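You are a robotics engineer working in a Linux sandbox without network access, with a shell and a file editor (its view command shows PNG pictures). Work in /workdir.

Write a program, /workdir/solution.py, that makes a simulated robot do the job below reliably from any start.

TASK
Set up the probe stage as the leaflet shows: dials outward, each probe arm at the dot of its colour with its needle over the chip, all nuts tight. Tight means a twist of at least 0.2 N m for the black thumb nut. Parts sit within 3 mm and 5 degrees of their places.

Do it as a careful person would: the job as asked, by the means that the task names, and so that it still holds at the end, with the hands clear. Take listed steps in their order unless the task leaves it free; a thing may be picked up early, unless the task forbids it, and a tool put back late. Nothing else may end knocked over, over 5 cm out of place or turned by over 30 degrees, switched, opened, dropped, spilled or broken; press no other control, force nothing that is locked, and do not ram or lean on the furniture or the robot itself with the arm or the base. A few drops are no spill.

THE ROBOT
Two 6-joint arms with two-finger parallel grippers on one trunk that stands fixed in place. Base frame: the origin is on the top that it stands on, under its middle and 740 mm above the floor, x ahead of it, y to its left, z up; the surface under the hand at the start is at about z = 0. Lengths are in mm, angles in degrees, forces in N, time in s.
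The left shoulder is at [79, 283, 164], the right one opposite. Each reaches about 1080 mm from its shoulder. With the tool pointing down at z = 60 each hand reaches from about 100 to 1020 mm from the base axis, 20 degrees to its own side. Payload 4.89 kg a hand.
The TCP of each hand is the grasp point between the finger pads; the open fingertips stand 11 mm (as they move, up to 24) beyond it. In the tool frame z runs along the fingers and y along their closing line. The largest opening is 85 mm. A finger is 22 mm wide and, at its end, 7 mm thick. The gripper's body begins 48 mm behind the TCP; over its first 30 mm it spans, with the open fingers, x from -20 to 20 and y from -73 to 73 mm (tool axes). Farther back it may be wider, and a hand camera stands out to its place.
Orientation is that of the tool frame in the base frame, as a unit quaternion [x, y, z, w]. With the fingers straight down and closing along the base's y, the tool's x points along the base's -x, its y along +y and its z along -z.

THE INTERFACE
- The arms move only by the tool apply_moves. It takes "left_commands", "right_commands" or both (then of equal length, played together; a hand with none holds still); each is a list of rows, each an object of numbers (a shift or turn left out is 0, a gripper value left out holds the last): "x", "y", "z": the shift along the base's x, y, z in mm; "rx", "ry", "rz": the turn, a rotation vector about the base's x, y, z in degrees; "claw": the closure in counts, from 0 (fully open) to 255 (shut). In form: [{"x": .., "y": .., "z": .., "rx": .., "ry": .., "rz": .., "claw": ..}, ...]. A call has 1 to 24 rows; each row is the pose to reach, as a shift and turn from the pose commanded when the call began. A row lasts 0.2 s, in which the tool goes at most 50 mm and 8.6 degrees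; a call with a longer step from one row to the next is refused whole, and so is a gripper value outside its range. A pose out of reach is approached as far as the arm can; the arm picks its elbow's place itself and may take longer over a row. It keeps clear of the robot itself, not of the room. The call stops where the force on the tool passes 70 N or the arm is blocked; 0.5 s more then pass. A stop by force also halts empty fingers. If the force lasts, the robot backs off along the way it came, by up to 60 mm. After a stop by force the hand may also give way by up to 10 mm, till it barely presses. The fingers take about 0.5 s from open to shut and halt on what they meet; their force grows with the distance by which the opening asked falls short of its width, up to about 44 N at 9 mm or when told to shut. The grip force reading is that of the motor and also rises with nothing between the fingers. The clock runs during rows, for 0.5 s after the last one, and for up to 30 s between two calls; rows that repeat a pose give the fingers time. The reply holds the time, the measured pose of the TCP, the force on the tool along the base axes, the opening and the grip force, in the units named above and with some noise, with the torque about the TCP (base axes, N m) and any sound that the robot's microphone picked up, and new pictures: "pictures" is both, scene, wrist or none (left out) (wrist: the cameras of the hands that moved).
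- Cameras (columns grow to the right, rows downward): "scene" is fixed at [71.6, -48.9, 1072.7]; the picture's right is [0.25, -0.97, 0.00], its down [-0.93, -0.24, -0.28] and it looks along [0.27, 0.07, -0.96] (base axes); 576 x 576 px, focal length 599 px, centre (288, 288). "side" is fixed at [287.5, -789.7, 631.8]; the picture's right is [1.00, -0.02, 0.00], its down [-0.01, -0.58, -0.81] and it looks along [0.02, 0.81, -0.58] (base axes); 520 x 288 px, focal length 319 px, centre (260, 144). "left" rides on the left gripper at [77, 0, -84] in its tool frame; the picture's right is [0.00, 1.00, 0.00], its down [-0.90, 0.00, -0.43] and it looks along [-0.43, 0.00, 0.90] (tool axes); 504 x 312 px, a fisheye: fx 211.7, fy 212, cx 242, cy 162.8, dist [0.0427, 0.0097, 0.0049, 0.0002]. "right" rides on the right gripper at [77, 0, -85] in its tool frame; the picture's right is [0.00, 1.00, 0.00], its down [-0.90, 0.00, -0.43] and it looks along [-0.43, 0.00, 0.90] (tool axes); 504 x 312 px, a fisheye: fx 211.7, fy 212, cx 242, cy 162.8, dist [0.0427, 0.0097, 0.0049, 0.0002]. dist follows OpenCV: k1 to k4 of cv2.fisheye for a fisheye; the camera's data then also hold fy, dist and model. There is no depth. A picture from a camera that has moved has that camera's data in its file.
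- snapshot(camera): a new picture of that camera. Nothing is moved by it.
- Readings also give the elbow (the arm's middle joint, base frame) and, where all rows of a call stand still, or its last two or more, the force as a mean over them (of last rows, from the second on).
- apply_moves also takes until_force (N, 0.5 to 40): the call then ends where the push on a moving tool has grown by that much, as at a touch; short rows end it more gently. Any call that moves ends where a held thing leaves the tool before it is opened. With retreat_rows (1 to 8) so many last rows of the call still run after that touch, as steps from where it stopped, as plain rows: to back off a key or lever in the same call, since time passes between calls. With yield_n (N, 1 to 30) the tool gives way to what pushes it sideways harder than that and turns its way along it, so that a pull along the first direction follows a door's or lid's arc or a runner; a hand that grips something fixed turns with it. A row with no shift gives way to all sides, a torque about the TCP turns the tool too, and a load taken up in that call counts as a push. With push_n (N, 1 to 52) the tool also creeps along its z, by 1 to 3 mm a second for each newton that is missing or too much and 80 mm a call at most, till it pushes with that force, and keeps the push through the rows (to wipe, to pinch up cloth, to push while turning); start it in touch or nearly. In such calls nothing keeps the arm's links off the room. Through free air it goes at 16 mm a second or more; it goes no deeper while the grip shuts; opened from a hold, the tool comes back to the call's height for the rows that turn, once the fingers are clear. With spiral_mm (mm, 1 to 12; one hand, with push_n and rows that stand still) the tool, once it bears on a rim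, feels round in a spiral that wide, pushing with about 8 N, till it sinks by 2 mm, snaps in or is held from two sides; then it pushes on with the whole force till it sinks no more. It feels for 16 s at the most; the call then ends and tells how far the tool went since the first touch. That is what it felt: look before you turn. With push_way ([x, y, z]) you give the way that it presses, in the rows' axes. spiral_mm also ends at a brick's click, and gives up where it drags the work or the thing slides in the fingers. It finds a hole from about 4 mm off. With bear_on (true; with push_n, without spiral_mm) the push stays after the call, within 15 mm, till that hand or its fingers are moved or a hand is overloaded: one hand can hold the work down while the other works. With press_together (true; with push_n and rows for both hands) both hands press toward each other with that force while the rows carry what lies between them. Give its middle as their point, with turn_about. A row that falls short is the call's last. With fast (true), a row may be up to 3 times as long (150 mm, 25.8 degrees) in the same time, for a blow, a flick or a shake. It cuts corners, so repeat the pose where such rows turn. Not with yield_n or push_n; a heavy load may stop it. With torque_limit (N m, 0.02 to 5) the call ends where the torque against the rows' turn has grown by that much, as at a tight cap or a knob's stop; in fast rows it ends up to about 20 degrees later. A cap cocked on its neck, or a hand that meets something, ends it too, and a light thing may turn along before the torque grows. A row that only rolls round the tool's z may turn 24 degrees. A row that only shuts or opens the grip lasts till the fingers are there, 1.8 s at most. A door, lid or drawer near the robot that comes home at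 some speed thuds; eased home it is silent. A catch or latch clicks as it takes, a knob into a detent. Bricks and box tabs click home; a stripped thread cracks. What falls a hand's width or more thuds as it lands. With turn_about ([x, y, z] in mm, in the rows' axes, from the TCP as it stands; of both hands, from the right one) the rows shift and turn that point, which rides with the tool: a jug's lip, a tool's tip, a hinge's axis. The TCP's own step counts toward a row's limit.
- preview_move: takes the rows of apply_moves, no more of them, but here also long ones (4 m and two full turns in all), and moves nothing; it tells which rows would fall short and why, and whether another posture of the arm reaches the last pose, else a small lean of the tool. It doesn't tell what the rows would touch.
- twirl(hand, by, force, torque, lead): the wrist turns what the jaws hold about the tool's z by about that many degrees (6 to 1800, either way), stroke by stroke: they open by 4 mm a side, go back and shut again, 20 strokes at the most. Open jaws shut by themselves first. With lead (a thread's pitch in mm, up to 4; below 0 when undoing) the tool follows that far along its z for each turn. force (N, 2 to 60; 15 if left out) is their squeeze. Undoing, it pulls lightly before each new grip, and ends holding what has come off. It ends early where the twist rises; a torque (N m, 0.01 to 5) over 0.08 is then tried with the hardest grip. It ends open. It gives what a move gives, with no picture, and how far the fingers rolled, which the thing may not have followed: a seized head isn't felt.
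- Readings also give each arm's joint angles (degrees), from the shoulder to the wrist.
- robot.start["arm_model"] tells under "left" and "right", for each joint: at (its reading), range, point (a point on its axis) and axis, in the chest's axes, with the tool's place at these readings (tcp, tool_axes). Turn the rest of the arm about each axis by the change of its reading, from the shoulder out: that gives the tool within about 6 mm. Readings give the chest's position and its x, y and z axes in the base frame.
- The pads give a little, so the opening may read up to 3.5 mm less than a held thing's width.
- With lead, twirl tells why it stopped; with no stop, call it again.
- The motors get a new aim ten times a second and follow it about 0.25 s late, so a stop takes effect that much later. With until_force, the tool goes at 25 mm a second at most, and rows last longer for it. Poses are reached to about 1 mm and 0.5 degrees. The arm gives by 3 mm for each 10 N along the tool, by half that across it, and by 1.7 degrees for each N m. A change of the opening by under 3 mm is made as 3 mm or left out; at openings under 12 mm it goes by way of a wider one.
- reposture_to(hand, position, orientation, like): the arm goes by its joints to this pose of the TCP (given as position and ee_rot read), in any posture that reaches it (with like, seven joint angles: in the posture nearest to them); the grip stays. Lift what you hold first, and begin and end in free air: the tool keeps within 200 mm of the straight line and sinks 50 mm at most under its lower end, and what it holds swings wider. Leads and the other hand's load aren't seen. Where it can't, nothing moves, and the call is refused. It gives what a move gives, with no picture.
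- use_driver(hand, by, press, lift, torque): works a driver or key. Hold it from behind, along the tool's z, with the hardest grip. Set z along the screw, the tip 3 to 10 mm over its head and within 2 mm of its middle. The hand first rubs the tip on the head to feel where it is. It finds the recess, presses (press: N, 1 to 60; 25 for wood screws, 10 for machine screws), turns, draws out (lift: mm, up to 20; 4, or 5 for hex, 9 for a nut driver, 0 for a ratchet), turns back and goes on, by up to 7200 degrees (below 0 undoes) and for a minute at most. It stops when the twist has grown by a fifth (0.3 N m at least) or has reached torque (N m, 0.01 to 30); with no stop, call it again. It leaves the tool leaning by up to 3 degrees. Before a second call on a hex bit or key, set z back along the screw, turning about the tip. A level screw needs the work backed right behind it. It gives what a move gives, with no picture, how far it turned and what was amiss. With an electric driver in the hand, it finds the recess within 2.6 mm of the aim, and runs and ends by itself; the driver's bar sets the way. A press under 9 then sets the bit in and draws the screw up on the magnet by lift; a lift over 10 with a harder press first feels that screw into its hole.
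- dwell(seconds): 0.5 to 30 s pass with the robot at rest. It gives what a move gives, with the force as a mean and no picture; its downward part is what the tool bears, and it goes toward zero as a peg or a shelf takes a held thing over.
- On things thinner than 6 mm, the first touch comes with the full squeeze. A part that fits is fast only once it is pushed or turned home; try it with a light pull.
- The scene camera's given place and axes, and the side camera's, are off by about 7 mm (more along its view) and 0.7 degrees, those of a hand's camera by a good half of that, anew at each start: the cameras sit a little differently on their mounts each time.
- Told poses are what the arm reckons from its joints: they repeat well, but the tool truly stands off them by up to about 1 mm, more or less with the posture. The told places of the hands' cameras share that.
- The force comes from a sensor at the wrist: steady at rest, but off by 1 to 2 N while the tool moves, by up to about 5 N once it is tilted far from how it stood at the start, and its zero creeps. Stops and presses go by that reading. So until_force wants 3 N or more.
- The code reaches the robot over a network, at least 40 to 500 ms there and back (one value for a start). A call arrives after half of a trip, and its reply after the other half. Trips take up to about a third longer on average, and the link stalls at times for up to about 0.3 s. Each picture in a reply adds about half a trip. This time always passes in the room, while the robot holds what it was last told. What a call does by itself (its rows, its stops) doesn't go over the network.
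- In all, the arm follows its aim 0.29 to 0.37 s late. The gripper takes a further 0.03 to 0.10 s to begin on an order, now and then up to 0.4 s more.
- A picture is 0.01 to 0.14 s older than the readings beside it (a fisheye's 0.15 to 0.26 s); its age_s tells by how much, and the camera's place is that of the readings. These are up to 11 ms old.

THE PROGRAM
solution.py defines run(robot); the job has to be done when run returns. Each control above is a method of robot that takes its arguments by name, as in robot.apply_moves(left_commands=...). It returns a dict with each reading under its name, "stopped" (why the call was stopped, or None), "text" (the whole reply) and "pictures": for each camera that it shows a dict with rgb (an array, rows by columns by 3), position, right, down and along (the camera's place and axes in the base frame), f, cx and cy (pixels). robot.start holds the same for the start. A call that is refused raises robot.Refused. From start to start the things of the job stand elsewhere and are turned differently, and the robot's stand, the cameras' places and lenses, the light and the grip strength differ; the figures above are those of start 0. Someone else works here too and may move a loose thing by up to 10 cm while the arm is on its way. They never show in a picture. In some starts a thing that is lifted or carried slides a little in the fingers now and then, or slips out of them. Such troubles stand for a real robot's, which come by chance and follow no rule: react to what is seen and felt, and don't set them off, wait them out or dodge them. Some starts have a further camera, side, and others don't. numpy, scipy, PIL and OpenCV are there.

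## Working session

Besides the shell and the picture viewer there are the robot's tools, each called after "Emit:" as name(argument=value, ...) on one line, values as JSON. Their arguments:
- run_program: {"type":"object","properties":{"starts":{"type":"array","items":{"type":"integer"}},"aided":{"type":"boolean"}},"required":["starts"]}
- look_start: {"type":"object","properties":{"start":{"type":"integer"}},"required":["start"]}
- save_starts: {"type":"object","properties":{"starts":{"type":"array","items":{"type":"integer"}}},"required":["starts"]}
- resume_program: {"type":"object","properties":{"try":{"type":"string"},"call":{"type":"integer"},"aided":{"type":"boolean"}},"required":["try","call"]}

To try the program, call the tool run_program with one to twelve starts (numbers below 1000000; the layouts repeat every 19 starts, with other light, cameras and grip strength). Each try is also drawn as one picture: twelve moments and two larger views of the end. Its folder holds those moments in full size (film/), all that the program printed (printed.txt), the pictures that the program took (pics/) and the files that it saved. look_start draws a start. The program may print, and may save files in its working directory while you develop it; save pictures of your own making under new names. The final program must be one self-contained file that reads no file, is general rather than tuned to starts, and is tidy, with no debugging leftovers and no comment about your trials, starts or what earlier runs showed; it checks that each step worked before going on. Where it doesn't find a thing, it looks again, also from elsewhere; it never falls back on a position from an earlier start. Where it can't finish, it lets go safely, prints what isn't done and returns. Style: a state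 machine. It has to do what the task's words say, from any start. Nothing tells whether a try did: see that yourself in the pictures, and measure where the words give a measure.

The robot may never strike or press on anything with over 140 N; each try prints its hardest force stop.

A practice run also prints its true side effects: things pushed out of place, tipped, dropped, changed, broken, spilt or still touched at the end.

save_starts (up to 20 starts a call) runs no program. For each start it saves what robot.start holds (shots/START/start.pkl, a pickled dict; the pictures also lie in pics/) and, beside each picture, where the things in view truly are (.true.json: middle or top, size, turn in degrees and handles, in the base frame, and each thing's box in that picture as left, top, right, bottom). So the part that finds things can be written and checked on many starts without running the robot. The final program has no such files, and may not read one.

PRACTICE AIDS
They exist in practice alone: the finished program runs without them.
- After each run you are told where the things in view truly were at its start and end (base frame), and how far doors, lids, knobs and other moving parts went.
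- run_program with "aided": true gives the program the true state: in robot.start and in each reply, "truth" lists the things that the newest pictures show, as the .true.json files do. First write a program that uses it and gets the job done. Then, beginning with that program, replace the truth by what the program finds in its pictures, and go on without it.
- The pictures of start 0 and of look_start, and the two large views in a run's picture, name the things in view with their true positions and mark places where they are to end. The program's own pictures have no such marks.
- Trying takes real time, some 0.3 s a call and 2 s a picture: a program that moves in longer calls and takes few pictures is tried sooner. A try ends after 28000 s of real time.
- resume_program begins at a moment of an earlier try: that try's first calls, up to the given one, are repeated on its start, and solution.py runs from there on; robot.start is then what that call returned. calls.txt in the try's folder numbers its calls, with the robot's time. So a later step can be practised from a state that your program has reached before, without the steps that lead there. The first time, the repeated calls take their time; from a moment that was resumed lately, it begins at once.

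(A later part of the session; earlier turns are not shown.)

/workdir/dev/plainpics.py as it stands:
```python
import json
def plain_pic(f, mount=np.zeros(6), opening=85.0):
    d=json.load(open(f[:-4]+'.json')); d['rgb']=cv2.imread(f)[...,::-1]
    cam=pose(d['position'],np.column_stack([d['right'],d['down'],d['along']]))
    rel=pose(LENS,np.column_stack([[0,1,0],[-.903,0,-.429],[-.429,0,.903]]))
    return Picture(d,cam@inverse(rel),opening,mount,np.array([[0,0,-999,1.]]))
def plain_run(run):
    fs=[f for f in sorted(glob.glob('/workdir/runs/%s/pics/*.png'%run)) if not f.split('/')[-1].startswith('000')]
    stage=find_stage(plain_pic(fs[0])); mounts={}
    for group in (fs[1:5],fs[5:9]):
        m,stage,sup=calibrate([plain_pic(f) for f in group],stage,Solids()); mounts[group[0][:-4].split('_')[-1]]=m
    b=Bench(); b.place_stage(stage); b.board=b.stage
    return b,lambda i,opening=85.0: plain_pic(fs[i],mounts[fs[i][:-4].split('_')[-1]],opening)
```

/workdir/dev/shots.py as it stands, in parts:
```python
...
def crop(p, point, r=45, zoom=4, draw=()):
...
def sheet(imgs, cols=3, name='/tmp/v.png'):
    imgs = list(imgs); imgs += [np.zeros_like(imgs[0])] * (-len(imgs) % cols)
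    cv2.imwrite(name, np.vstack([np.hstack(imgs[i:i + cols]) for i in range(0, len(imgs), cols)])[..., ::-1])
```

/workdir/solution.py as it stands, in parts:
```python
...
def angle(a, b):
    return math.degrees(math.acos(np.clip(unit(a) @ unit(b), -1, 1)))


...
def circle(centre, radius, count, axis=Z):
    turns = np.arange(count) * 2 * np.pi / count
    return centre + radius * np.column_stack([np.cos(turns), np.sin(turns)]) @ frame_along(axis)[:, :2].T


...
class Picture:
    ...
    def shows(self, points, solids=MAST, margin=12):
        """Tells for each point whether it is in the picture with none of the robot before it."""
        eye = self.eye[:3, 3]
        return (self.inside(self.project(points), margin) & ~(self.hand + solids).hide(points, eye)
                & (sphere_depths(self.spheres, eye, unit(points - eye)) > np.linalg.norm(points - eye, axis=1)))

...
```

Emit:
run_program(starts=[9501,9503,9504,9505,9508,9509,9510,9515,9507,9511,9502,9518])

```text
start 9501: the program ran to its end; ended at 1605 s after 693 calls; force stops 0; side effects: none; picture: runs/024_start9501/film.png
truly, at the start (base frame, mm): brass chuck middle [355.0, 360.0, 16.0], turned 74.0 degrees; chip carrier middle [454.0, -260.0, 16.0], turned -2.0 degrees; probe positioner middle [306.0, 187.0, 25.0], turned 90.0 degrees; red probe arm middle [250.0, -223.0, 21.0], turned -90.0 degrees; probe positioner middle [266.0, -411.0, 21.0], turned -108.0 degrees; blue probe arm middle [197.0, 203.0, 21.0], turned 90.0 degrees; probe positioner middle [306.0, 277.0, 25.0], turned 90.0 degrees; yellow probe arm middle [154.0, -240.0, 11.0], turned -121.0 degrees; probe positioner middle [23.0, -111.0, 17.0], turned 49.0 degrees; green probe arm middle [250.0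, 203.0, 21.0], turned 90.0 degrees; black thumb nut middle [167.0, -331.0, 15.0], turned 5.0 degrees; black thumb nut middle [244.0, 288.0, 15.0], turned -139.0 degrees; black thumb nut middle [322.0, -358.0, 15.0], turned 98.0 degrees; black thumb nut middle [130.0, 153.0, 7.0], turned -68.0 degrees; probe stage leaflet middle [609.0, 89.0, 133.0], turned -89.0 degrees; pink kit board middle [325.0, -10.0, 8.0], turned -90.0 degrees
truly, at the end (base frame, mm): brass chuck middle [272.0, -10.0, 34.0], turned 73.0 degrees; chip carrier middle [272.0, -10.0, 46.0], turned -90.0 degrees; probe positioner middle [319.0, 65.0, 43.0], turned 58.0 degrees; red probe arm middle [301.0, 36.0, 60.0], turned 58.0 degrees; probe positioner middle [224.0, -85.0, 43.0], turned -123.0 degrees; blue probe arm middle [300.0, -57.0, 60.0], turned -58.0 degrees; probe positioner middle [226.0, 66.0, 43.0], turned 121.0 degrees; yellow probe arm middle [243.0, 37.0, 60.0], turned 121.0 degrees; probe positioner middle [318.0, -86.0, 43.0], turned -59.0 degrees; green probe arm middle [242.0, -57.0, 60.0], turned -123.0 degrees; black thumb nut middle [227.0, -79.0, 75.0], turned -37.0 degrees; black thumb nut middle [316.0, 59.0, 75.0], turned -155.0 degrees; black thumb nut middle [314.0, -80.0, 75.0], turned 83.0 degrees; black thumb nut middle [229.0, 60.0, 75.0], turned -87.0 degrees; probe stage leaflet middle [609.0, 89.0, 133.0], turned -89.0 degrees
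carry: stopped in row 8 (right hand): the held thing left the tool; the commanded pose is now the measured one
The probe stage is set up and all nuts are tight.

start 9503: the program ran to its end; ended at 1660 s after 587 calls; force stops 0; side effects: none; picture: runs/024_start9503/film.png
truly, at the start (base frame, mm): brass chuck middle [426.0, 285.0, 16.0], turned -165.0 degrees; chip carrier middle [441.0, -303.0, 16.0], turned -118.0 degrees; probe positioner middle [270.0, 389.0, 21.0], turned -11.0 degrees; red probe arm middle [231.0, -203.0, 18.0], turned -147.0 degrees; probe positioner middle [144.0, -314.0, 17.0], turned 73.0 degrees; blue probe arm middle [143.0, 247.0, 10.0], turned 157.0 degrees; probe positioner middle [336.0, 312.0, 25.0], turned -146.0 degrees; yellow probe arm middle [92.0, -176.0, 6.0], turned -37.0 degrees; probe positioner middle [319.0, -383.0, 25.0], turned -105.0 degrees; green probe arm middle [250.0, 203.0, 21.0], turned 90.0 degrees; black thumb nut middle [193.0, -361.0, 15.0], turned -73.0 degrees; black thumb nut middle [239.0, 283.0, 15.0], turned 90.0 degrees; black thumb nut middle [251.0, -325.0, 15.0], turned -90.0 degrees; black thumb nut middle [28.0, 213.0, 7.0], turned -79.0 degrees; probe stage leaflet middle [603.0, -17.0, 133.0], turned -92.0 degrees
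truly, at the end (base frame, mm): brass chuck middle [272.0, -10.0, 34.0], turned -153.0 degrees; chip carrier middle [272.0, -10.0, 46.0], turned -90.0 degrees; probe positioner middle [319.0, 65.0, 43.0], turned 58.0 degrees; red probe arm middle [302.0, 37.0, 60.0], turned 59.0 degrees; probe positioner middle [226.0, -85.0, 43.0], turned -122.0 degrees; blue probe arm middle [301.0, -57.0, 60.0], turned -57.0 degrees; probe positioner middle [225.0, 66.0, 43.0], turned 122.0 degrees; yellow probe arm middle [244.0, 37.0, 60.0], turned 122.0 degrees; probe positioner middle [319.0, -85.0, 43.0], turned -58.0 degrees; green probe arm middle [243.0, -56.0, 60.0], turned -122.0 degrees; black thumb nut middle [316.0, -79.0, 75.0], turned -91.0 degrees; black thumb nut middle [229.0, 60.0, 75.0], turned 77.0 degrees; black thumb nut middle [229.0, -79.0, 75.0], turned -120.0 degrees; black thumb nut middle [316.0, 60.0, 75.0], turned -111.0 degrees; probe stage leaflet middle [603.0, -17.0, 133.0], turned -92.0 degrees
The probe stage is set up and all nuts are tight.

start 9504: the program ran to its end; ended at 1632 s after 607 calls; force stops 0; side effects: none; picture: runs/024_start9504/film.png
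truly, at the start (base frame, mm): brass chuck middle [439.0, 228.0, 16.0], turned -46.0 degrees; chip carrier middle [349.0, -278.0, 16.0], turned -42.0 degrees; probe positioner middle [177.0, 182.0, 25.0], turned 57.0 degrees; red probe arm middle [236.0, -205.0, 14.0], turned -10.0 degrees; probe positioner middle [103.0, -139.0, 17.0], turned -72.0 degrees; blue probe arm middle [87.0, 177.0, 6.0], turned -44.0 degrees; probe positioner middle [254.0, 367.0, 25.0], turned 16.0 degrees; yellow probe arm middle [113.0, -300.0, 6.0], turned 47.0 degrees; probe positioner middle [343.0, -368.0, 25.0], turned -57.0 degrees; green probe arm middle [230.0, 223.0, 14.0], turned 97.0 degrees; black thumb nut middle [194.0, -325.0, 15.0], turned -90.0 degrees; black thumb nut middle [199.0, 320.0, 15.0], turned -88.0 degrees; black thumb nut middle [284.0, -366.0, 15.0], turned 147.0 degrees; black thumb nut middle [109.0, 255.0, 7.0], turned -37.0 degrees; probe stage leaflet middle [604.0, 0.0, 133.0], turned -89.0 degrees; pink kit board middle [325.0, -10.0, 8.0], turned -90.0 degrees
truly, at the end (base frame, mm): brass chuck middle [272.0, -10.0, 34.0], turned -36.0 degrees; chip carrier middle [271.0, -10.0, 46.0], turned -90.0 degrees; probe positioner middle [318.0, 65.0, 43.0], turned 58.0 degrees; red probe arm middle [300.0, 37.0, 60.0], turned 57.0 degrees; probe positioner middle [225.0, -85.0, 43.0], turned -122.0 degrees; blue probe arm middle [300.0, -57.0, 60.0], turned -58.0 degrees; probe positioner middle [225.0, 65.0, 43.0], turned 122.0 degrees; yellow probe arm middle [243.0, 36.0, 60.0], turned 123.0 degrees; probe positioner middle [319.0, -85.0, 43.0], turned -58.0 degrees; green probe arm middle [243.0, -57.0, 60.0], turned -122.0 degrees;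 black thumb nut middle [228.0, -79.0, 75.0], turned -124.0 degrees; black thumb nut middle [315.0, 60.0, 75.0], turned -109.0 degrees; black thumb nut middle [315.0, -79.0, 75.0], turned 114.0 degrees; black thumb nut middle [228.0, 60.0, 75.0], turned -47.0 degrees; probe stage leaflet middle [604.0, 0.0, 133.0], turned -89.0 degrees
The probe stage is set up and all nuts are tight.

start 9505: the program ran to its end; ended at 1590 s after 702 calls; force stops 0; side effects: none; picture: runs/024_start9505/film.png
truly, at the start (base frame, mm): brass chuck middle [344.0, 220.0, 16.0], turned 25.0 degrees; chip carrier middle [424.0, -332.0, 16.0], turned -168.0 degrees; probe positioner middle [74.0, -58.0, 17.0], turned 9.0 degrees; red probe arm middle [250.0, -223.0, 21.0], turned -90.0 degrees; probe positioner middle [83.0, -142.0, 17.0], turned 69.0 degrees; blue probe arm middle [130.0, 252.0, 10.0], turned -10.0 degrees; probe positioner middle [23.0, 274.0, 17.0], turned 145.0 degrees; yellow probe arm middle [174.0, -221.0, 21.0], turned -18.0 degrees; probe positioner middle [315.0, -192.0, 25.0], turned 149.0 degrees; green probe arm middle [250.0, 203.0, 21.0], turned 90.0 degrees; black thumb nut middle [79.0, -305.0, 7.0], turned 41.0 degrees; black thumb nut middle [332.0, 368.0, 15.0], turned -120.0 degrees; black thumb nut middle [264.0, -356.0, 15.0], turned -6.0 degrees; black thumb nut middle [194.0, 305.0, 15.0], turned -90.0 degrees; probe stage leaflet middle [612.0, -45.0, 133.0], turned -90.0 degrees
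truly, at the end (base frame, mm): brass chuck middle [271.0, -10.0, 34.0], turned 31.0 degrees; chip carrier middle [271.0, -10.0, 46.0], turned -89.0 degrees; probe positioner middle [319.0, -85.0, 43.0], turned -58.0 degrees; red probe arm middle [300.0, 36.0, 60.0], turned 59.0 degrees; probe positioner middle [317.0, 65.0, 43.0], turned 59.0 degrees; blue probe arm middle [300.0, -56.0, 60.0], turned -58.0 degrees; probe positioner middle [224.0, 65.0, 43.0], turned 123.0 degrees; yellow probe arm middle [242.0, 36.0, 60.0], turned 123.0 degrees; probe positioner middle [225.0, -85.0, 43.0], turned -121.0 degrees; green probe arm middle [242.0, -57.0, 60.0], turned -122.0 degrees; black thumb nut middle [315.0, -79.0, 75.0], turned 26.0 degrees; black thumb nut middle [315.0, 60.0, 75.0], turned -153.0 degrees; black thumb nut middle [228.0, -80.0, 75.0], turned -77.0 degrees; black thumb nut middle [228.0, 59.0, 75.0], turned -122.0 degrees
The probe stage is set up and all nuts are tight.

start 9508: the program ran to its end; ended at 1901 s after 729 calls; force stops 0; side effects: none; picture: runs/024_start9508/film.png
truly, at the start (base frame, mm): brass chuck middle [405.0, 321.0, 16.0], turned -175.0 degrees; chip carrier middle [378.0, -346.0, 16.0], turned 119.0 degrees; probe positioner middle [26.0, 236.0, 17.0], turned 72.0 degrees; red probe arm middle [260.0, -242.0, 25.0], turned 99.0 degrees; probe positioner middle [198.0, -415.0, 14.0], turned 1.0 degrees; blue probe arm middle [127.0, 199.0, 6.0], turned 110.0 degrees; probe positioner middle [316.0, 359.0, 25.0], turned -170.0 degrees; yellow probe arm middle [160.0, -288.0, 10.0], turned 173.0 degrees; probe positioner middle [333.0, -229.0, 25.0], turned 101.0 degrees; green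 probe arm middle [255.0, 228.0, 21.0], turned -87.0 degrees; black thumb nut middle [198.0, -346.0, 15.0], turned -160.0 degrees; black thumb nut middle [250.0, 344.0, 15.0], turned 55.0 degrees; black thumb nut middle [294.0, -379.0, 15.0], turned -159.0 degrees; black thumb nut middle [158.0, 327.0, 12.0], turned 160.0 degrees; probe stage leaflet middle [599.0, 71.0, 133.0], turned -88.0 degrees; pink kit board middle [325.0, -10.0, 8.0], turned -90.0 degrees
truly, at the end (base frame, mm): brass chuck middle [272.0, -10.0, 34.0], turned -175.0 degrees; chip carrier middle [272.0, -10.0, 46.0], turned -90.0 degrees; probe positioner middle [318.0, 66.0, 43.0], turned 59.0 degrees; red probe arm middle [300.0, 37.0, 60.0], turned 58.0 degrees; probe positioner middle [319.0, -85.0, 43.0], turned -57.0 degrees; blue probe arm middle [301.0, -56.0, 60.0], turned -57.0 degrees; probe positioner middle [225.0, -86.0, 43.0], turned -122.0 degrees; yellow probe arm middle [243.0, 36.0, 60.0], turned 122.0 degrees; probe positioner middle [224.0, 65.0, 43.0], turned 122.0 degrees; green probe arm middle [243.0, -56.0, 60.0], turned -122.0 degrees; black thumb nut middle [228.0, -80.0, 75.0], turned 170.0 degrees; black thumb nut middle [228.0, 59.0, 75.0], turned 46.0 degrees; black thumb nut middle [315.0, -79.0, 75.0], turned -178.0 degrees; black thumb nut middle [315.0, 60.0, 75.0], turned 91.0 degrees; probe stage leaflet middle [599.0, 71.0, 133.0], turned -88.0 degrees
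grasp: the positioner is not where it was seen
inspect: the positioner is no longer there
The probe stage is set up and all nuts are tight.

start 9509: the program ran to its end; ended at 1610 s after 658 calls; force stops 0; side effects: none; picture: runs/024_start9509/film.png
truly, at the start (base frame, mm): brass chuck middle [429.0, 313.0, 16.0], turned -113.0 degrees; chip carrier middle [398.0, -283.0, 16.0], turned 123.0 degrees; probe positioner middle [327.0, 346.0, 25.0], turned 134.0 degrees; red probe arm middle [269.0, -216.0, 14.0], turned -90.0 degrees; probe positioner middle [107.0, 16.0, 17.0], turned -124.0 degrees; blue probe arm middle [128.0, 199.0, 6.0], turned -115.0 degrees; probe positioner middle [235.0, 361.0, 25.0], turned -27.0 degrees; yellow probe arm middle [176.0, -253.0, 14.0], turned 103.0 degrees; probe positioner middle [282.0, -325.0, 25.0], turned 97.0 degrees; green probe arm middle [250.0, 203.0, 21.0], turned 90.0 degrees; black thumb nut middle [166.0, -374.0, 15.0], turned 101.0 degrees; black thumb nut middle [284.0, 264.0, 15.0], turned 80.0 degrees; black thumb nut middle [333.0, -373.0, 15.0], turned -15.0 degrees; black thumb nut middle [158.0, 331.0, 11.0], turned 64.0 degrees; probe stage leaflet middle [610.0, -15.0, 133.0], turned -91.0 degrees; pink kit board middle [325.0, -10.0, 8.0], turned -90.0 degrees
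truly, at the end (base frame, mm): brass chuck middle [272.0, -9.0, 34.0], turned -118.0 degrees; chip carrier middle [272.0, -10.0, 46.0], turned -91.0 degrees; probe positioner middle [319.0, 65.0, 43.0], turned 58.0 degrees; red probe arm middle [301.0, 37.0, 60.0], turned 58.0 degrees; probe positioner middle [225.0, -85.0, 43.0], turned -122.0 degrees; blue probe arm middle [300.0, -56.0, 60.0], turned -59.0 degrees; probe positioner middle [318.0, -85.0, 43.0], turned -59.0 degrees; yellow probe arm middle [242.0, 37.0, 60.0], turned 122.0 degrees; probe positioner middle [224.0, 66.0, 43.0], turned 122.0 degrees; green probe arm middle [243.0, -57.0, 60.0], turned -123.0 degrees; black thumb nut middle [228.0, -79.0, 75.0], turned 77.0 degrees; black thumb nut middle [315.0, 60.0, 75.0], turned 59.0 degrees; black thumb nut middle [315.0, -79.0, 75.0], turned -26.0 degrees; black thumb nut middle [228.0, 60.0, 75.0], turned 23.0 degrees; probe stage leaflet middle [610.0, -15.0, 133.0], turned -91.0 degrees
grasp: the chuck is not where it was seen
inspect: the chuck is no longer there
carry: stopped in row 7 (left hand): the held thing left the tool; the commanded pose is now the measured one
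tighten: the thumb nut at the green dot is not where it was seen
The probe stage is set up and all nuts are tight.

start 9510: the program ran to its end; ended at 1813 s after 725 calls; force stops 0; side effects: none; picture: runs/024_start9510/film.png
truly, at the start (base frame, mm): brass chuck middle [372.0, 308.0, 16.0], turned 1.0 degrees; chip carrier middle [420.0, -323.0, 16.0], turned 126.0 degrees; probe positioner middle [73.0, 92.0, 17.0], turned -78.0 degrees; red probe arm middle [265.0, -281.0, 14.0], turned 179.0 degrees; probe positioner middle [86.0, -85.0, 17.0], turned 180.0 degrees; blue probe arm middle [150.0, 192.0, 10.0], turned 56.0 degrees; probe positioner middle [285.0, 316.0, 25.0], turned 45.0 degrees; yellow probe arm middle [130.0, -207.0, 6.0], turned -122.0 degrees; probe positioner middle [311.0, -350.0, 25.0], turned 21.0 degrees; green probe arm middle [250.0, 222.0, 25.0], turned -94.0 degrees; black thumb nut middle [210.0, -354.0, 15.0], turned 8.0 degrees; black thumb nut middle [180.0, 376.0, 12.0], turned 139.0 degrees; black thumb nut middle [251.0, -325.0, 15.0], turned -90.0 degrees; black thumb nut middle [69.0, 173.0, 7.0], turned 144.0 degrees; probe stage leaflet middle [600.0, 8.0, 133.0], turned -89.0 degrees; pink kit board middle [325.0, -10.0, 8.0], turned -90.0 degrees
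truly, at the end (base frame, mm): brass chuck middle [272.0, -10.0, 34.0], turned 0.0 degrees; chip carrier middle [272.0, -11.0, 46.0], turned -90.0 degrees; probe positioner middle [319.0, -86.0, 43.0], turned -58.0 degrees; red probe arm middle [300.0, 36.0, 60.0], turned 58.0 degrees; probe positioner middle [225.0, -85.0, 43.0], turned -122.0 degrees; blue probe arm middle [301.0, -56.0, 60.0], turned -58.0 degrees; probe positioner middle [225.0, 65.0, 43.0], turned 122.0 degrees; yellow probe arm middle [244.0, 36.0, 60.0], turned 122.0 degrees; probe positioner middle [319.0, 65.0, 43.0], turned 58.0 degrees; green probe arm middle [243.0, -56.0, 60.0], turned -122.0 degrees; black thumb nut middle [316.0, -80.0, 75.0], turned -9.0 degrees; black thumb nut middle [315.0, 59.0, 75.0], turned 98.0 degrees; black thumb nut middle [229.0, -80.0, 75.0], turned -112.0 degrees; black thumb nut middle [228.0, 59.0, 75.0], turned 128.0 degrees; probe stage leaflet middle [600.0, 8.0, 133.0], turned -89.0 degrees
inspect: the yellow probe arm is no longer there
The probe stage is set up and all nuts are tight.

start 9515: the program ran to its end; ended at 1679 s after 661 calls; force stops 0; side effects: none; picture: runs/024_start9515/film.png
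truly, at the start (base frame, mm): brass chuck middle [385.0, 225.0, 16.0], turned 16.0 degrees; chip carrier middle [459.0, -366.0, 16.0], turned -123.0 degrees; probe positioner middle [24.0, -108.0, 17.0], turned -141.0 degrees; red probe arm middle [237.0, -317.0, 14.0], turned -124.0 degrees; probe positioner middle [317.0, -352.0, 25.0], turned -89.0 degrees; blue probe arm middle [138.0, 104.0, 6.0], turned -104.0 degrees; probe positioner middle [148.0, 200.0, 17.0], turned -95.0 degrees; yellow probe arm middle [104.0, -313.0, 6.0], turned -32.0 degrees; probe positioner middle [230.0, -454.0, 25.0], turned -74.0 degrees; green probe arm middle [302.0, 84.0, 14.0], turned 87.0 degrees; black thumb nut middle [167.0, -479.0, 15.0], turned 137.0 degrees; black thumb nut middle [228.0, 187.0, 15.0], turned -124.0 degrees; black thumb nut middle [281.0, -475.0, 15.0], turned -164.0 degrees; black thumb nut middle [89.0, 221.0, 7.0], turned -176.0 degrees; probe stage leaflet middle [605.0, -32.0, 133.0], turned -91.0 degrees; pink kit board middle [325.0, -110.0, 8.0], turned -90.0 degrees
truly, at the end (base frame, mm): brass chuck middle [271.0, -110.0, 34.0], turned 24.0 degrees; chip carrier middle [272.0, -111.0, 46.0], turned -90.0 degrees; probe positioner middle [225.0, -35.0, 43.0], turned 121.0 degrees; red probe arm middle [301.0, -64.0, 60.0], turned 58.0 degrees; probe positioner middle [317.0, -186.0, 43.0], turned -58.0 degrees; blue probe arm middle [300.0, -157.0, 60.0], turned -58.0 degrees; probe positioner middle [319.0, -35.0, 43.0], turned 58.0 degrees; yellow probe arm middle [243.0, -63.0, 60.0], turned 121.0 degrees; probe positioner middle [224.0, -185.0, 43.0], turned -123.0 degrees; green probe arm middle [242.0, -157.0, 60.0], turned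 -123.0 degrees; black thumb nut middle [227.0, -179.0, 75.0], turned 117.0 degrees; black thumb nut middle [229.0, -40.0, 75.0], turned -144.0 degrees; black thumb nut middle [314.0, -180.0, 75.0], turned 178.0 degrees; black thumb nut middle [315.0, -41.0, 75.0], turned 163.0 degrees
The probe stage is set up and all nuts are tight.

start 9507: the program ran to its end; ended at 1550 s after 642 calls; force stops 0; side effects: none; picture: runs/024_start9507/film.png
truly, at the start (base frame, mm): brass chuck middle [436.0, 161.0, 16.0], turned 98.0 degrees; chip carrier middle [355.0, -431.0, 16.0], turned -167.0 degrees; probe positioner middle [74.0, -124.0, 17.0], turned 151.0 degrees; red probe arm middle [302.0, -310.0, 14.0], turned -48.0 degrees; probe positioner middle [227.0, -474.0, 25.0], turned -11.0 degrees; blue probe arm middle [92.0, 143.0, 6.0], turned 32.0 degrees; probe positioner middle [99.0, -47.0, 17.0], turned 37.0 degrees; yellow probe arm middle [201.0, -275.0, 14.0], turned -166.0 degrees; probe positioner middle [306.0, -396.0, 25.0], turned -90.0 degrees; green probe arm middle [250.0, 103.0, 21.0], turned 90.0 degrees; black thumb nut middle [157.0, -471.0, 10.0], turned -71.0 degrees; black thumb nut middle [256.0, 244.0, 15.0], turned -173.0 degrees; black thumb nut middle [257.0, -384.0, 15.0], turned -173.0 degrees; black thumb nut middle [173.0, 256.0, 15.0], turned -148.0 degrees; probe stage leaflet middle [590.0, -110.0, 133.0], turned -90.0 degrees; pink kit board middle [325.0, -110.0, 8.0], turned -90.0 degrees
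truly, at the end (base frame, mm): brass chuck middle [271.0, -110.0, 34.0], turned 94.0 degrees; chip carrier middle [271.0, -111.0, 46.0], turned -90.0 degrees; probe positioner middle [224.0, -35.0, 43.0], turned 122.0 degrees; red probe arm middle [301.0, -63.0, 60.0], turned 58.0 degrees; probe positioner middle [224.0, -185.0, 43.0], turned -122.0 degrees; blue probe arm middle [300.0, -156.0, 60.0], turned -58.0 degrees; probe positioner middle [318.0, -35.0, 43.0], turned 58.0 degrees; yellow probe arm middle [242.0, -63.0, 60.0], turned 122.0 degrees; probe positioner middle [318.0, -185.0, 43.0], turned -58.0 degrees; green probe arm middle [243.0, -157.0, 60.0], turned -122.0 degrees; black thumb nut middle [315.0, -180.0, 75.0], turned -93.0 degrees; black thumb nut middle [315.0, -40.0, 75.0], turned 167.0 degrees; black thumb nut middle [228.0, -180.0, 75.0], turned 163.0 degrees; black thumb nut middle [228.0, -40.0, 75.0], turned -167.0 degrees; probe stage leaflet middle [590.0, -110.0, 133.0], turned -90.0 degrees; pink kit board middle [325.0, -110.0, 8.0], turned -90.0 degrees
The probe stage is set up and all nuts are tight.

start 9511: the program ran to its end; ended at 1983 s after 686 calls; force stops 0; side effects: none; picture: runs/024_start9511/film.png
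truly, at the start (base frame, mm): brass chuck middle [445.0, 330.0, 16.0], turned 154.0 degrees; chip carrier middle [392.0, -201.0, 16.0], turned -93.0 degrees; probe positioner middle [317.0, 472.0, 25.0], turned -118.0 degrees; red probe arm middle [250.0, -123.0, 21.0], turned -90.0 degrees; probe positioner middle [103.0, -20.0, 17.0], turned -104.0 degrees; blue probe arm middle [197.0, 303.0, 21.0], turned 90.0 degrees; probe positioner middle [27.0, 195.0, 17.0], turned 103.0 degrees; yellow probe arm middle [123.0, -135.0, 6.0], turned 48.0 degrees; probe positioner middle [181.0, -290.0, 25.0], turned -102.0 degrees; green probe arm middle [229.0, 313.0, 14.0], turned -89.0 degrees; black thumb nut middle [183.0, -208.0, 15.0], turned 114.0 degrees; black thumb nut middle [251.0, 405.0, 15.0], turned -90.0 degrees; black thumb nut middle [239.0, -280.0, 15.0], turned 62.0 degrees; black thumb nut middle [120.0, 324.0, 7.0], turned -5.0 degrees; probe stage leaflet middle [597.0, 108.0, 133.0], turned -91.0 degrees; pink kit board middle [325.0, 90.0, 8.0], turned -90.0 degrees
truly, at the end (base frame, mm): brass chuck middle [272.0, 89.0, 34.0], turned 154.0 degrees; chip carrier middle [271.0, 89.0, 46.0], turned -90.0 degrees; probe positioner middle [319.0, 165.0, 43.0], turned 58.0 degrees; red probe arm middle [301.0, 136.0, 60.0], turned 58.0 degrees; probe positioner middle [319.0, 15.0, 43.0], turned -58.0 degrees; blue probe arm middle [300.0, 43.0, 60.0], turned -58.0 degrees; probe positioner middle [225.0, 164.0, 43.0], turned 122.0 degrees; yellow probe arm middle [243.0, 135.0, 60.0], turned 122.0 degrees; probe positioner middle [225.0, 14.0, 43.0], turned -122.0 degrees; green probe arm middle [244.0, 42.0, 60.0], turned -122.0 degrees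; black thumb nut middle [229.0, 20.0, 75.0], turned 95.0 degrees; black thumb nut middle [315.0, 159.0, 75.0], turned -116.0 degrees; black thumb nut middle [316.0, 20.0, 75.0], turned 39.0 degrees; black thumb nut middle [228.0, 159.0, 75.0], turned -23.0 degrees; probe stage leaflet middle [597.0, 108.0, 133.0], turned -91.0 degrees; pink kit board middle [325.0, 90.0, 8.0], turned -90.0 degrees
grasp: the yellow probe arm is not where it was seen
The probe stage is set up and all nuts are tight.

start 9502: the program ran to its end; ended at 1579 s after 698 calls; force stops 0; side effects: none; picture: runs/024_start9502/film.png
truly, at the start (base frame, mm): brass chuck middle [467.0, 253.0, 16.0], turned -93.0 degrees; chip carrier middle [380.0, -313.0, 16.0], turned 82.0 degrees; probe positioner middle [29.0, 96.0, 17.0], turned -23.0 degrees; red probe arm middle [310.0, -202.0, 14.0], turned 76.0 degrees; probe positioner middle [296.0, -396.0, 24.0], turned 113.0 degrees; blue probe arm middle [197.0, 203.0, 21.0], turned 90.0 degrees; probe positioner middle [316.0, 178.0, 25.0], turned -120.0 degrees; yellow probe arm middle [206.0, -207.0, 15.0], turned 67.0 degrees; probe positioner middle [4.0, -121.0, 17.0], turned -136.0 degrees; green probe arm middle [231.0, 190.0, 14.0], turned 109.0 degrees; black thumb nut middle [199.0, -288.0, 15.0], turned -118.0 degrees; black thumb nut middle [251.0, 305.0, 15.0], turned -90.0 degrees; black thumb nut middle [288.0, -285.0, 15.0], turned -66.0 degrees; black thumb nut middle [71.0, 176.0, 7.0], turned 41.0 degrees; probe stage leaflet middle [590.0, -10.0, 133.0], turned -90.0 degrees
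truly, at the end (base frame, mm): brass chuck middle [271.0, -11.0, 34.0], turned -104.0 degrees; chip carrier middle [271.0, -11.0, 46.0], turned -90.0 degrees; probe positioner middle [317.0, 65.0, 43.0], turned 58.0 degrees; red probe arm middle [299.0, 37.0, 60.0], turned 58.0 degrees; probe positioner middle [223.0, 65.0, 43.0], turned 122.0 degrees; blue probe arm middle [300.0, -57.0, 60.0], turned -58.0 degrees; probe positioner middle [224.0, -86.0, 43.0], turned -122.0 degrees; yellow probe arm middle [241.0, 36.0, 60.0], turned 122.0 degrees; probe positioner middle [318.0, -85.0, 43.0], turned -58.0 degrees; green probe arm middle [242.0, -57.0, 60.0], turned -122.0 degrees; black thumb nut middle [227.0, -80.0, 75.0], turned -120.0 degrees; black thumb nut middle [314.0, 60.0, 75.0], turned -108.0 degrees; black thumb nut middle [314.0, -80.0, 75.0], turned -91.0 degrees; black thumb nut middle [227.0, 59.0, 75.0], turned 14.0 degrees; probe stage leaflet middle [590.0, -10.0, 133.0], turned -90.0 degrees
insert: the blue probe arm is not seen where the fingers should hold it
grasp: the thumb nut is not where it was seen
inspect: the thumb nut is no longer there
The probe stage is set up and all nuts are tight.

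start 9518: the program ran to its end; ended at 1954 s after 674 calls; force stops 0; side effects: none; picture: runs/024_start9518/film.png
truly, at the start (base frame, mm): brass chuck middle [377.0, 230.0, 16.0], turned -90.0 degrees; chip carrier middle [408.0, -324.0, 16.0], turned 31.0 degrees; probe positioner middle [104.0, 30.0, 17.0], turned -178.0 degrees; red probe arm middle [250.0, -223.0, 21.0], turned -90.0 degrees; probe positioner middle [110.0, -64.0, 17.0], turned 48.0 degrees; blue probe arm middle [80.0, 222.0, 6.0], turned 2.0 degrees; probe positioner middle [209.0, 335.0, 25.0], turned 91.0 degrees; yellow probe arm middle [197.0, -223.0, 21.0], turned -90.0 degrees; probe positioner middle [324.0, -340.0, 25.0], turned -121.0 degrees; green probe arm middle [266.0, 203.0, 14.0], turned -88.0 degrees; black thumb nut middle [155.0, -271.0, 9.0], turned 20.0 degrees; black thumb nut middle [257.0, 333.0, 15.0], turned -136.0 degrees; black thumb nut middle [244.0, -399.0, 9.0], turned 156.0 degrees; black thumb nut middle [104.0, 320.0, 7.0], turned 85.0 degrees; probe stage leaflet middle [599.0, -29.0, 133.0], turned -90.0 degrees; pink kit board middle [325.0, -10.0, 8.0], turned -90.0 degrees
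truly, at the end (base frame, mm): brass chuck middle [272.0, -9.0, 34.0], turned -84.0 degrees; chip carrier middle [272.0, -9.0, 46.0], turned -90.0 degrees; probe positioner middle [225.0, 65.0, 43.0], turned 122.0 degrees; red probe arm middle [301.0, 37.0, 60.0], turned 58.0 degrees; probe positioner middle [318.0, 65.0, 43.0], turned 58.0 degrees; blue probe arm middle [301.0, -57.0, 60.0], turned -58.0 degrees; probe positioner middle [225.0, -85.0, 43.0], turned -121.0 degrees; yellow probe arm middle [243.0, 36.0, 60.0], turned 122.0 degrees; probe positioner middle [319.0, -85.0, 43.0], turned -58.0 degrees; green probe arm middle [243.0, -57.0, 60.0], turned -122.0 degrees; black thumb nut middle [229.0, -80.0, 75.0], turned 3.0 degrees; black thumb nut middle [228.0, 60.0, 75.0], turned -146.0 degrees; black thumb nut middle [316.0, -79.0, 75.0], turned 148.0 degrees; black thumb nut middle [315.0, 60.0, 75.0], turned 73.0 degrees; probe stage leaflet middle [599.0, -29.0, 133.0], turned -90.0 degrees
The probe stage is set up and all nuts are tight.
```

```bash
cd /workdir; cmp solution.py runs/024_start9518/solution.py && echo same; cp solution.py dev/final_024.py; tail -4 solution.py; cat dev/plainpics.py - <<'EOF' | sh dev/x.sh 300
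ims=[]
for r in sorted(glob.glob('/workdir/runs/024_*')):
    fs=[f for f in sorted(glob.glob(r+'/pics/*.png')) if not f.split('/')[-1].startswith('000')]
    k=int(r[-4:])%19; y0={7:-110,15:-110,6:90,11:90}.get(k,-10); c=np.array([272.,y0,50])
    ps=[plain_pic(f) for f in fs[-12:]]; ring_=circle(c,125,12)
    p=max(ps,key=lambda p:p.shows(ring_,margin=2).sum()-angle(p.eye[:3,3]-c,Z)/15)
    im=np.ascontiguousarray(cv2.resize(crop(p,c,140,2),(380,380),interpolation=cv2.INTER_AREA)); cv2.putText(im,r[-4:],(4,18),0,.6,(255,255,0),2); ims.append(im)
sheet(ims,4)
EOF
```

```text
same


def run(robot):
    Job(robot).run()
```

View /tmp/v.png

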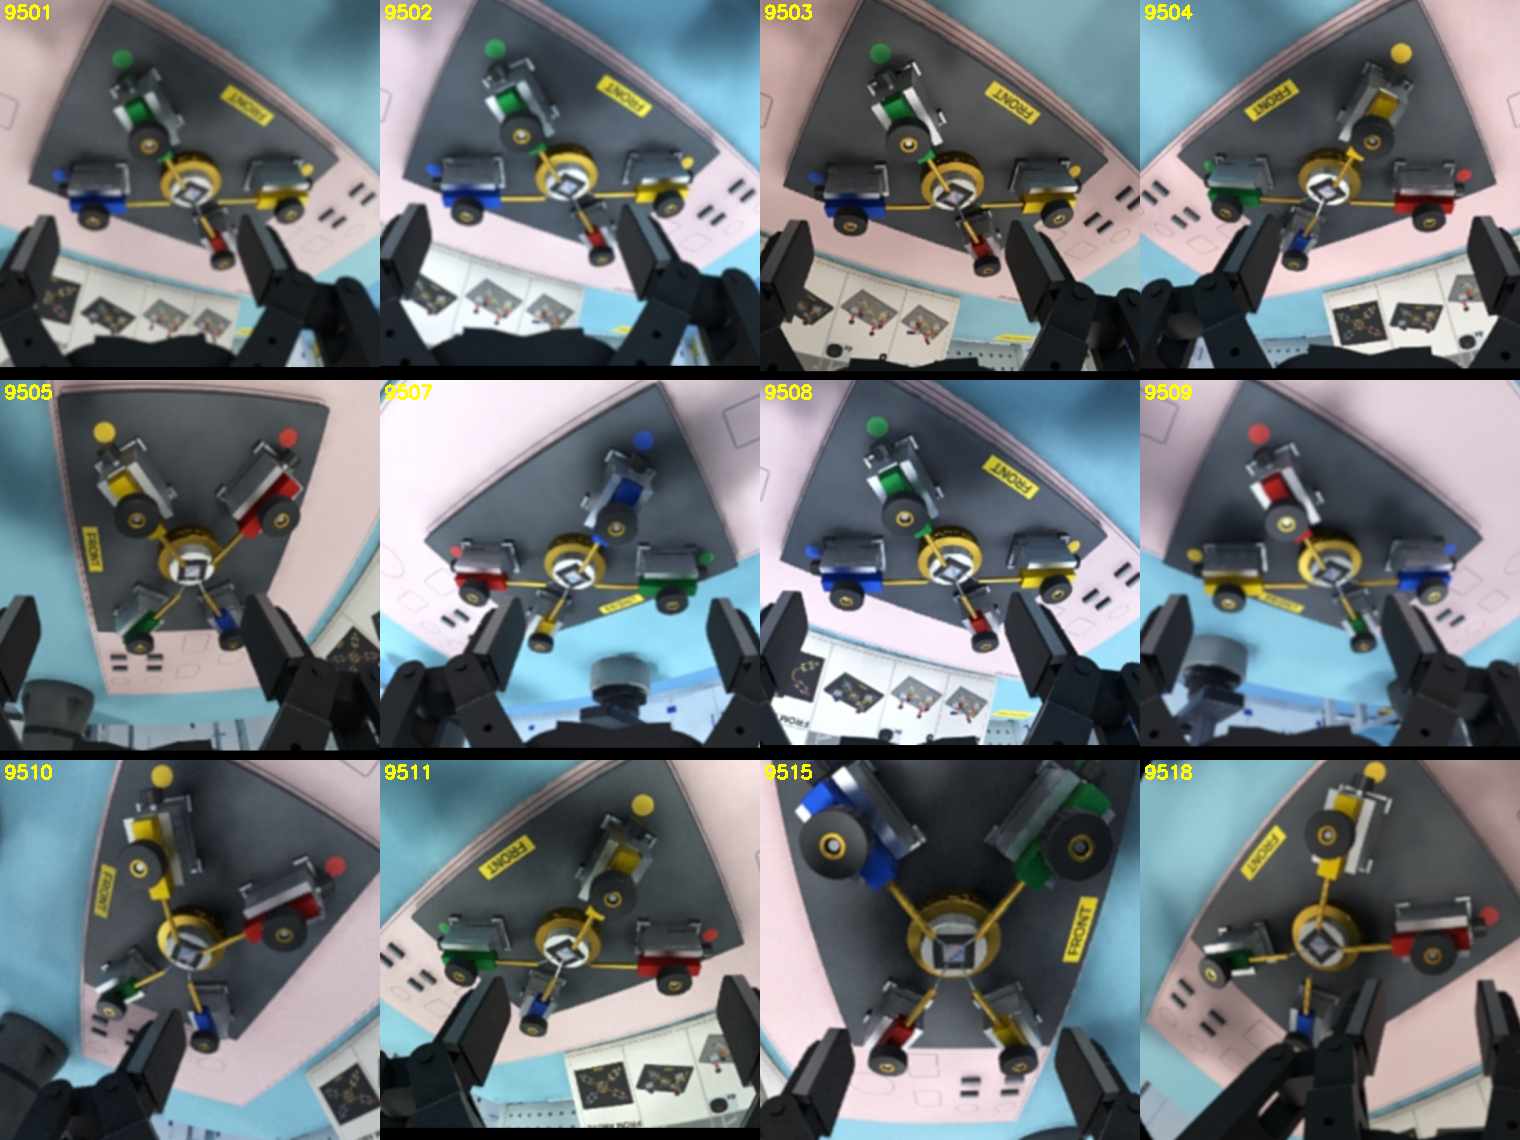

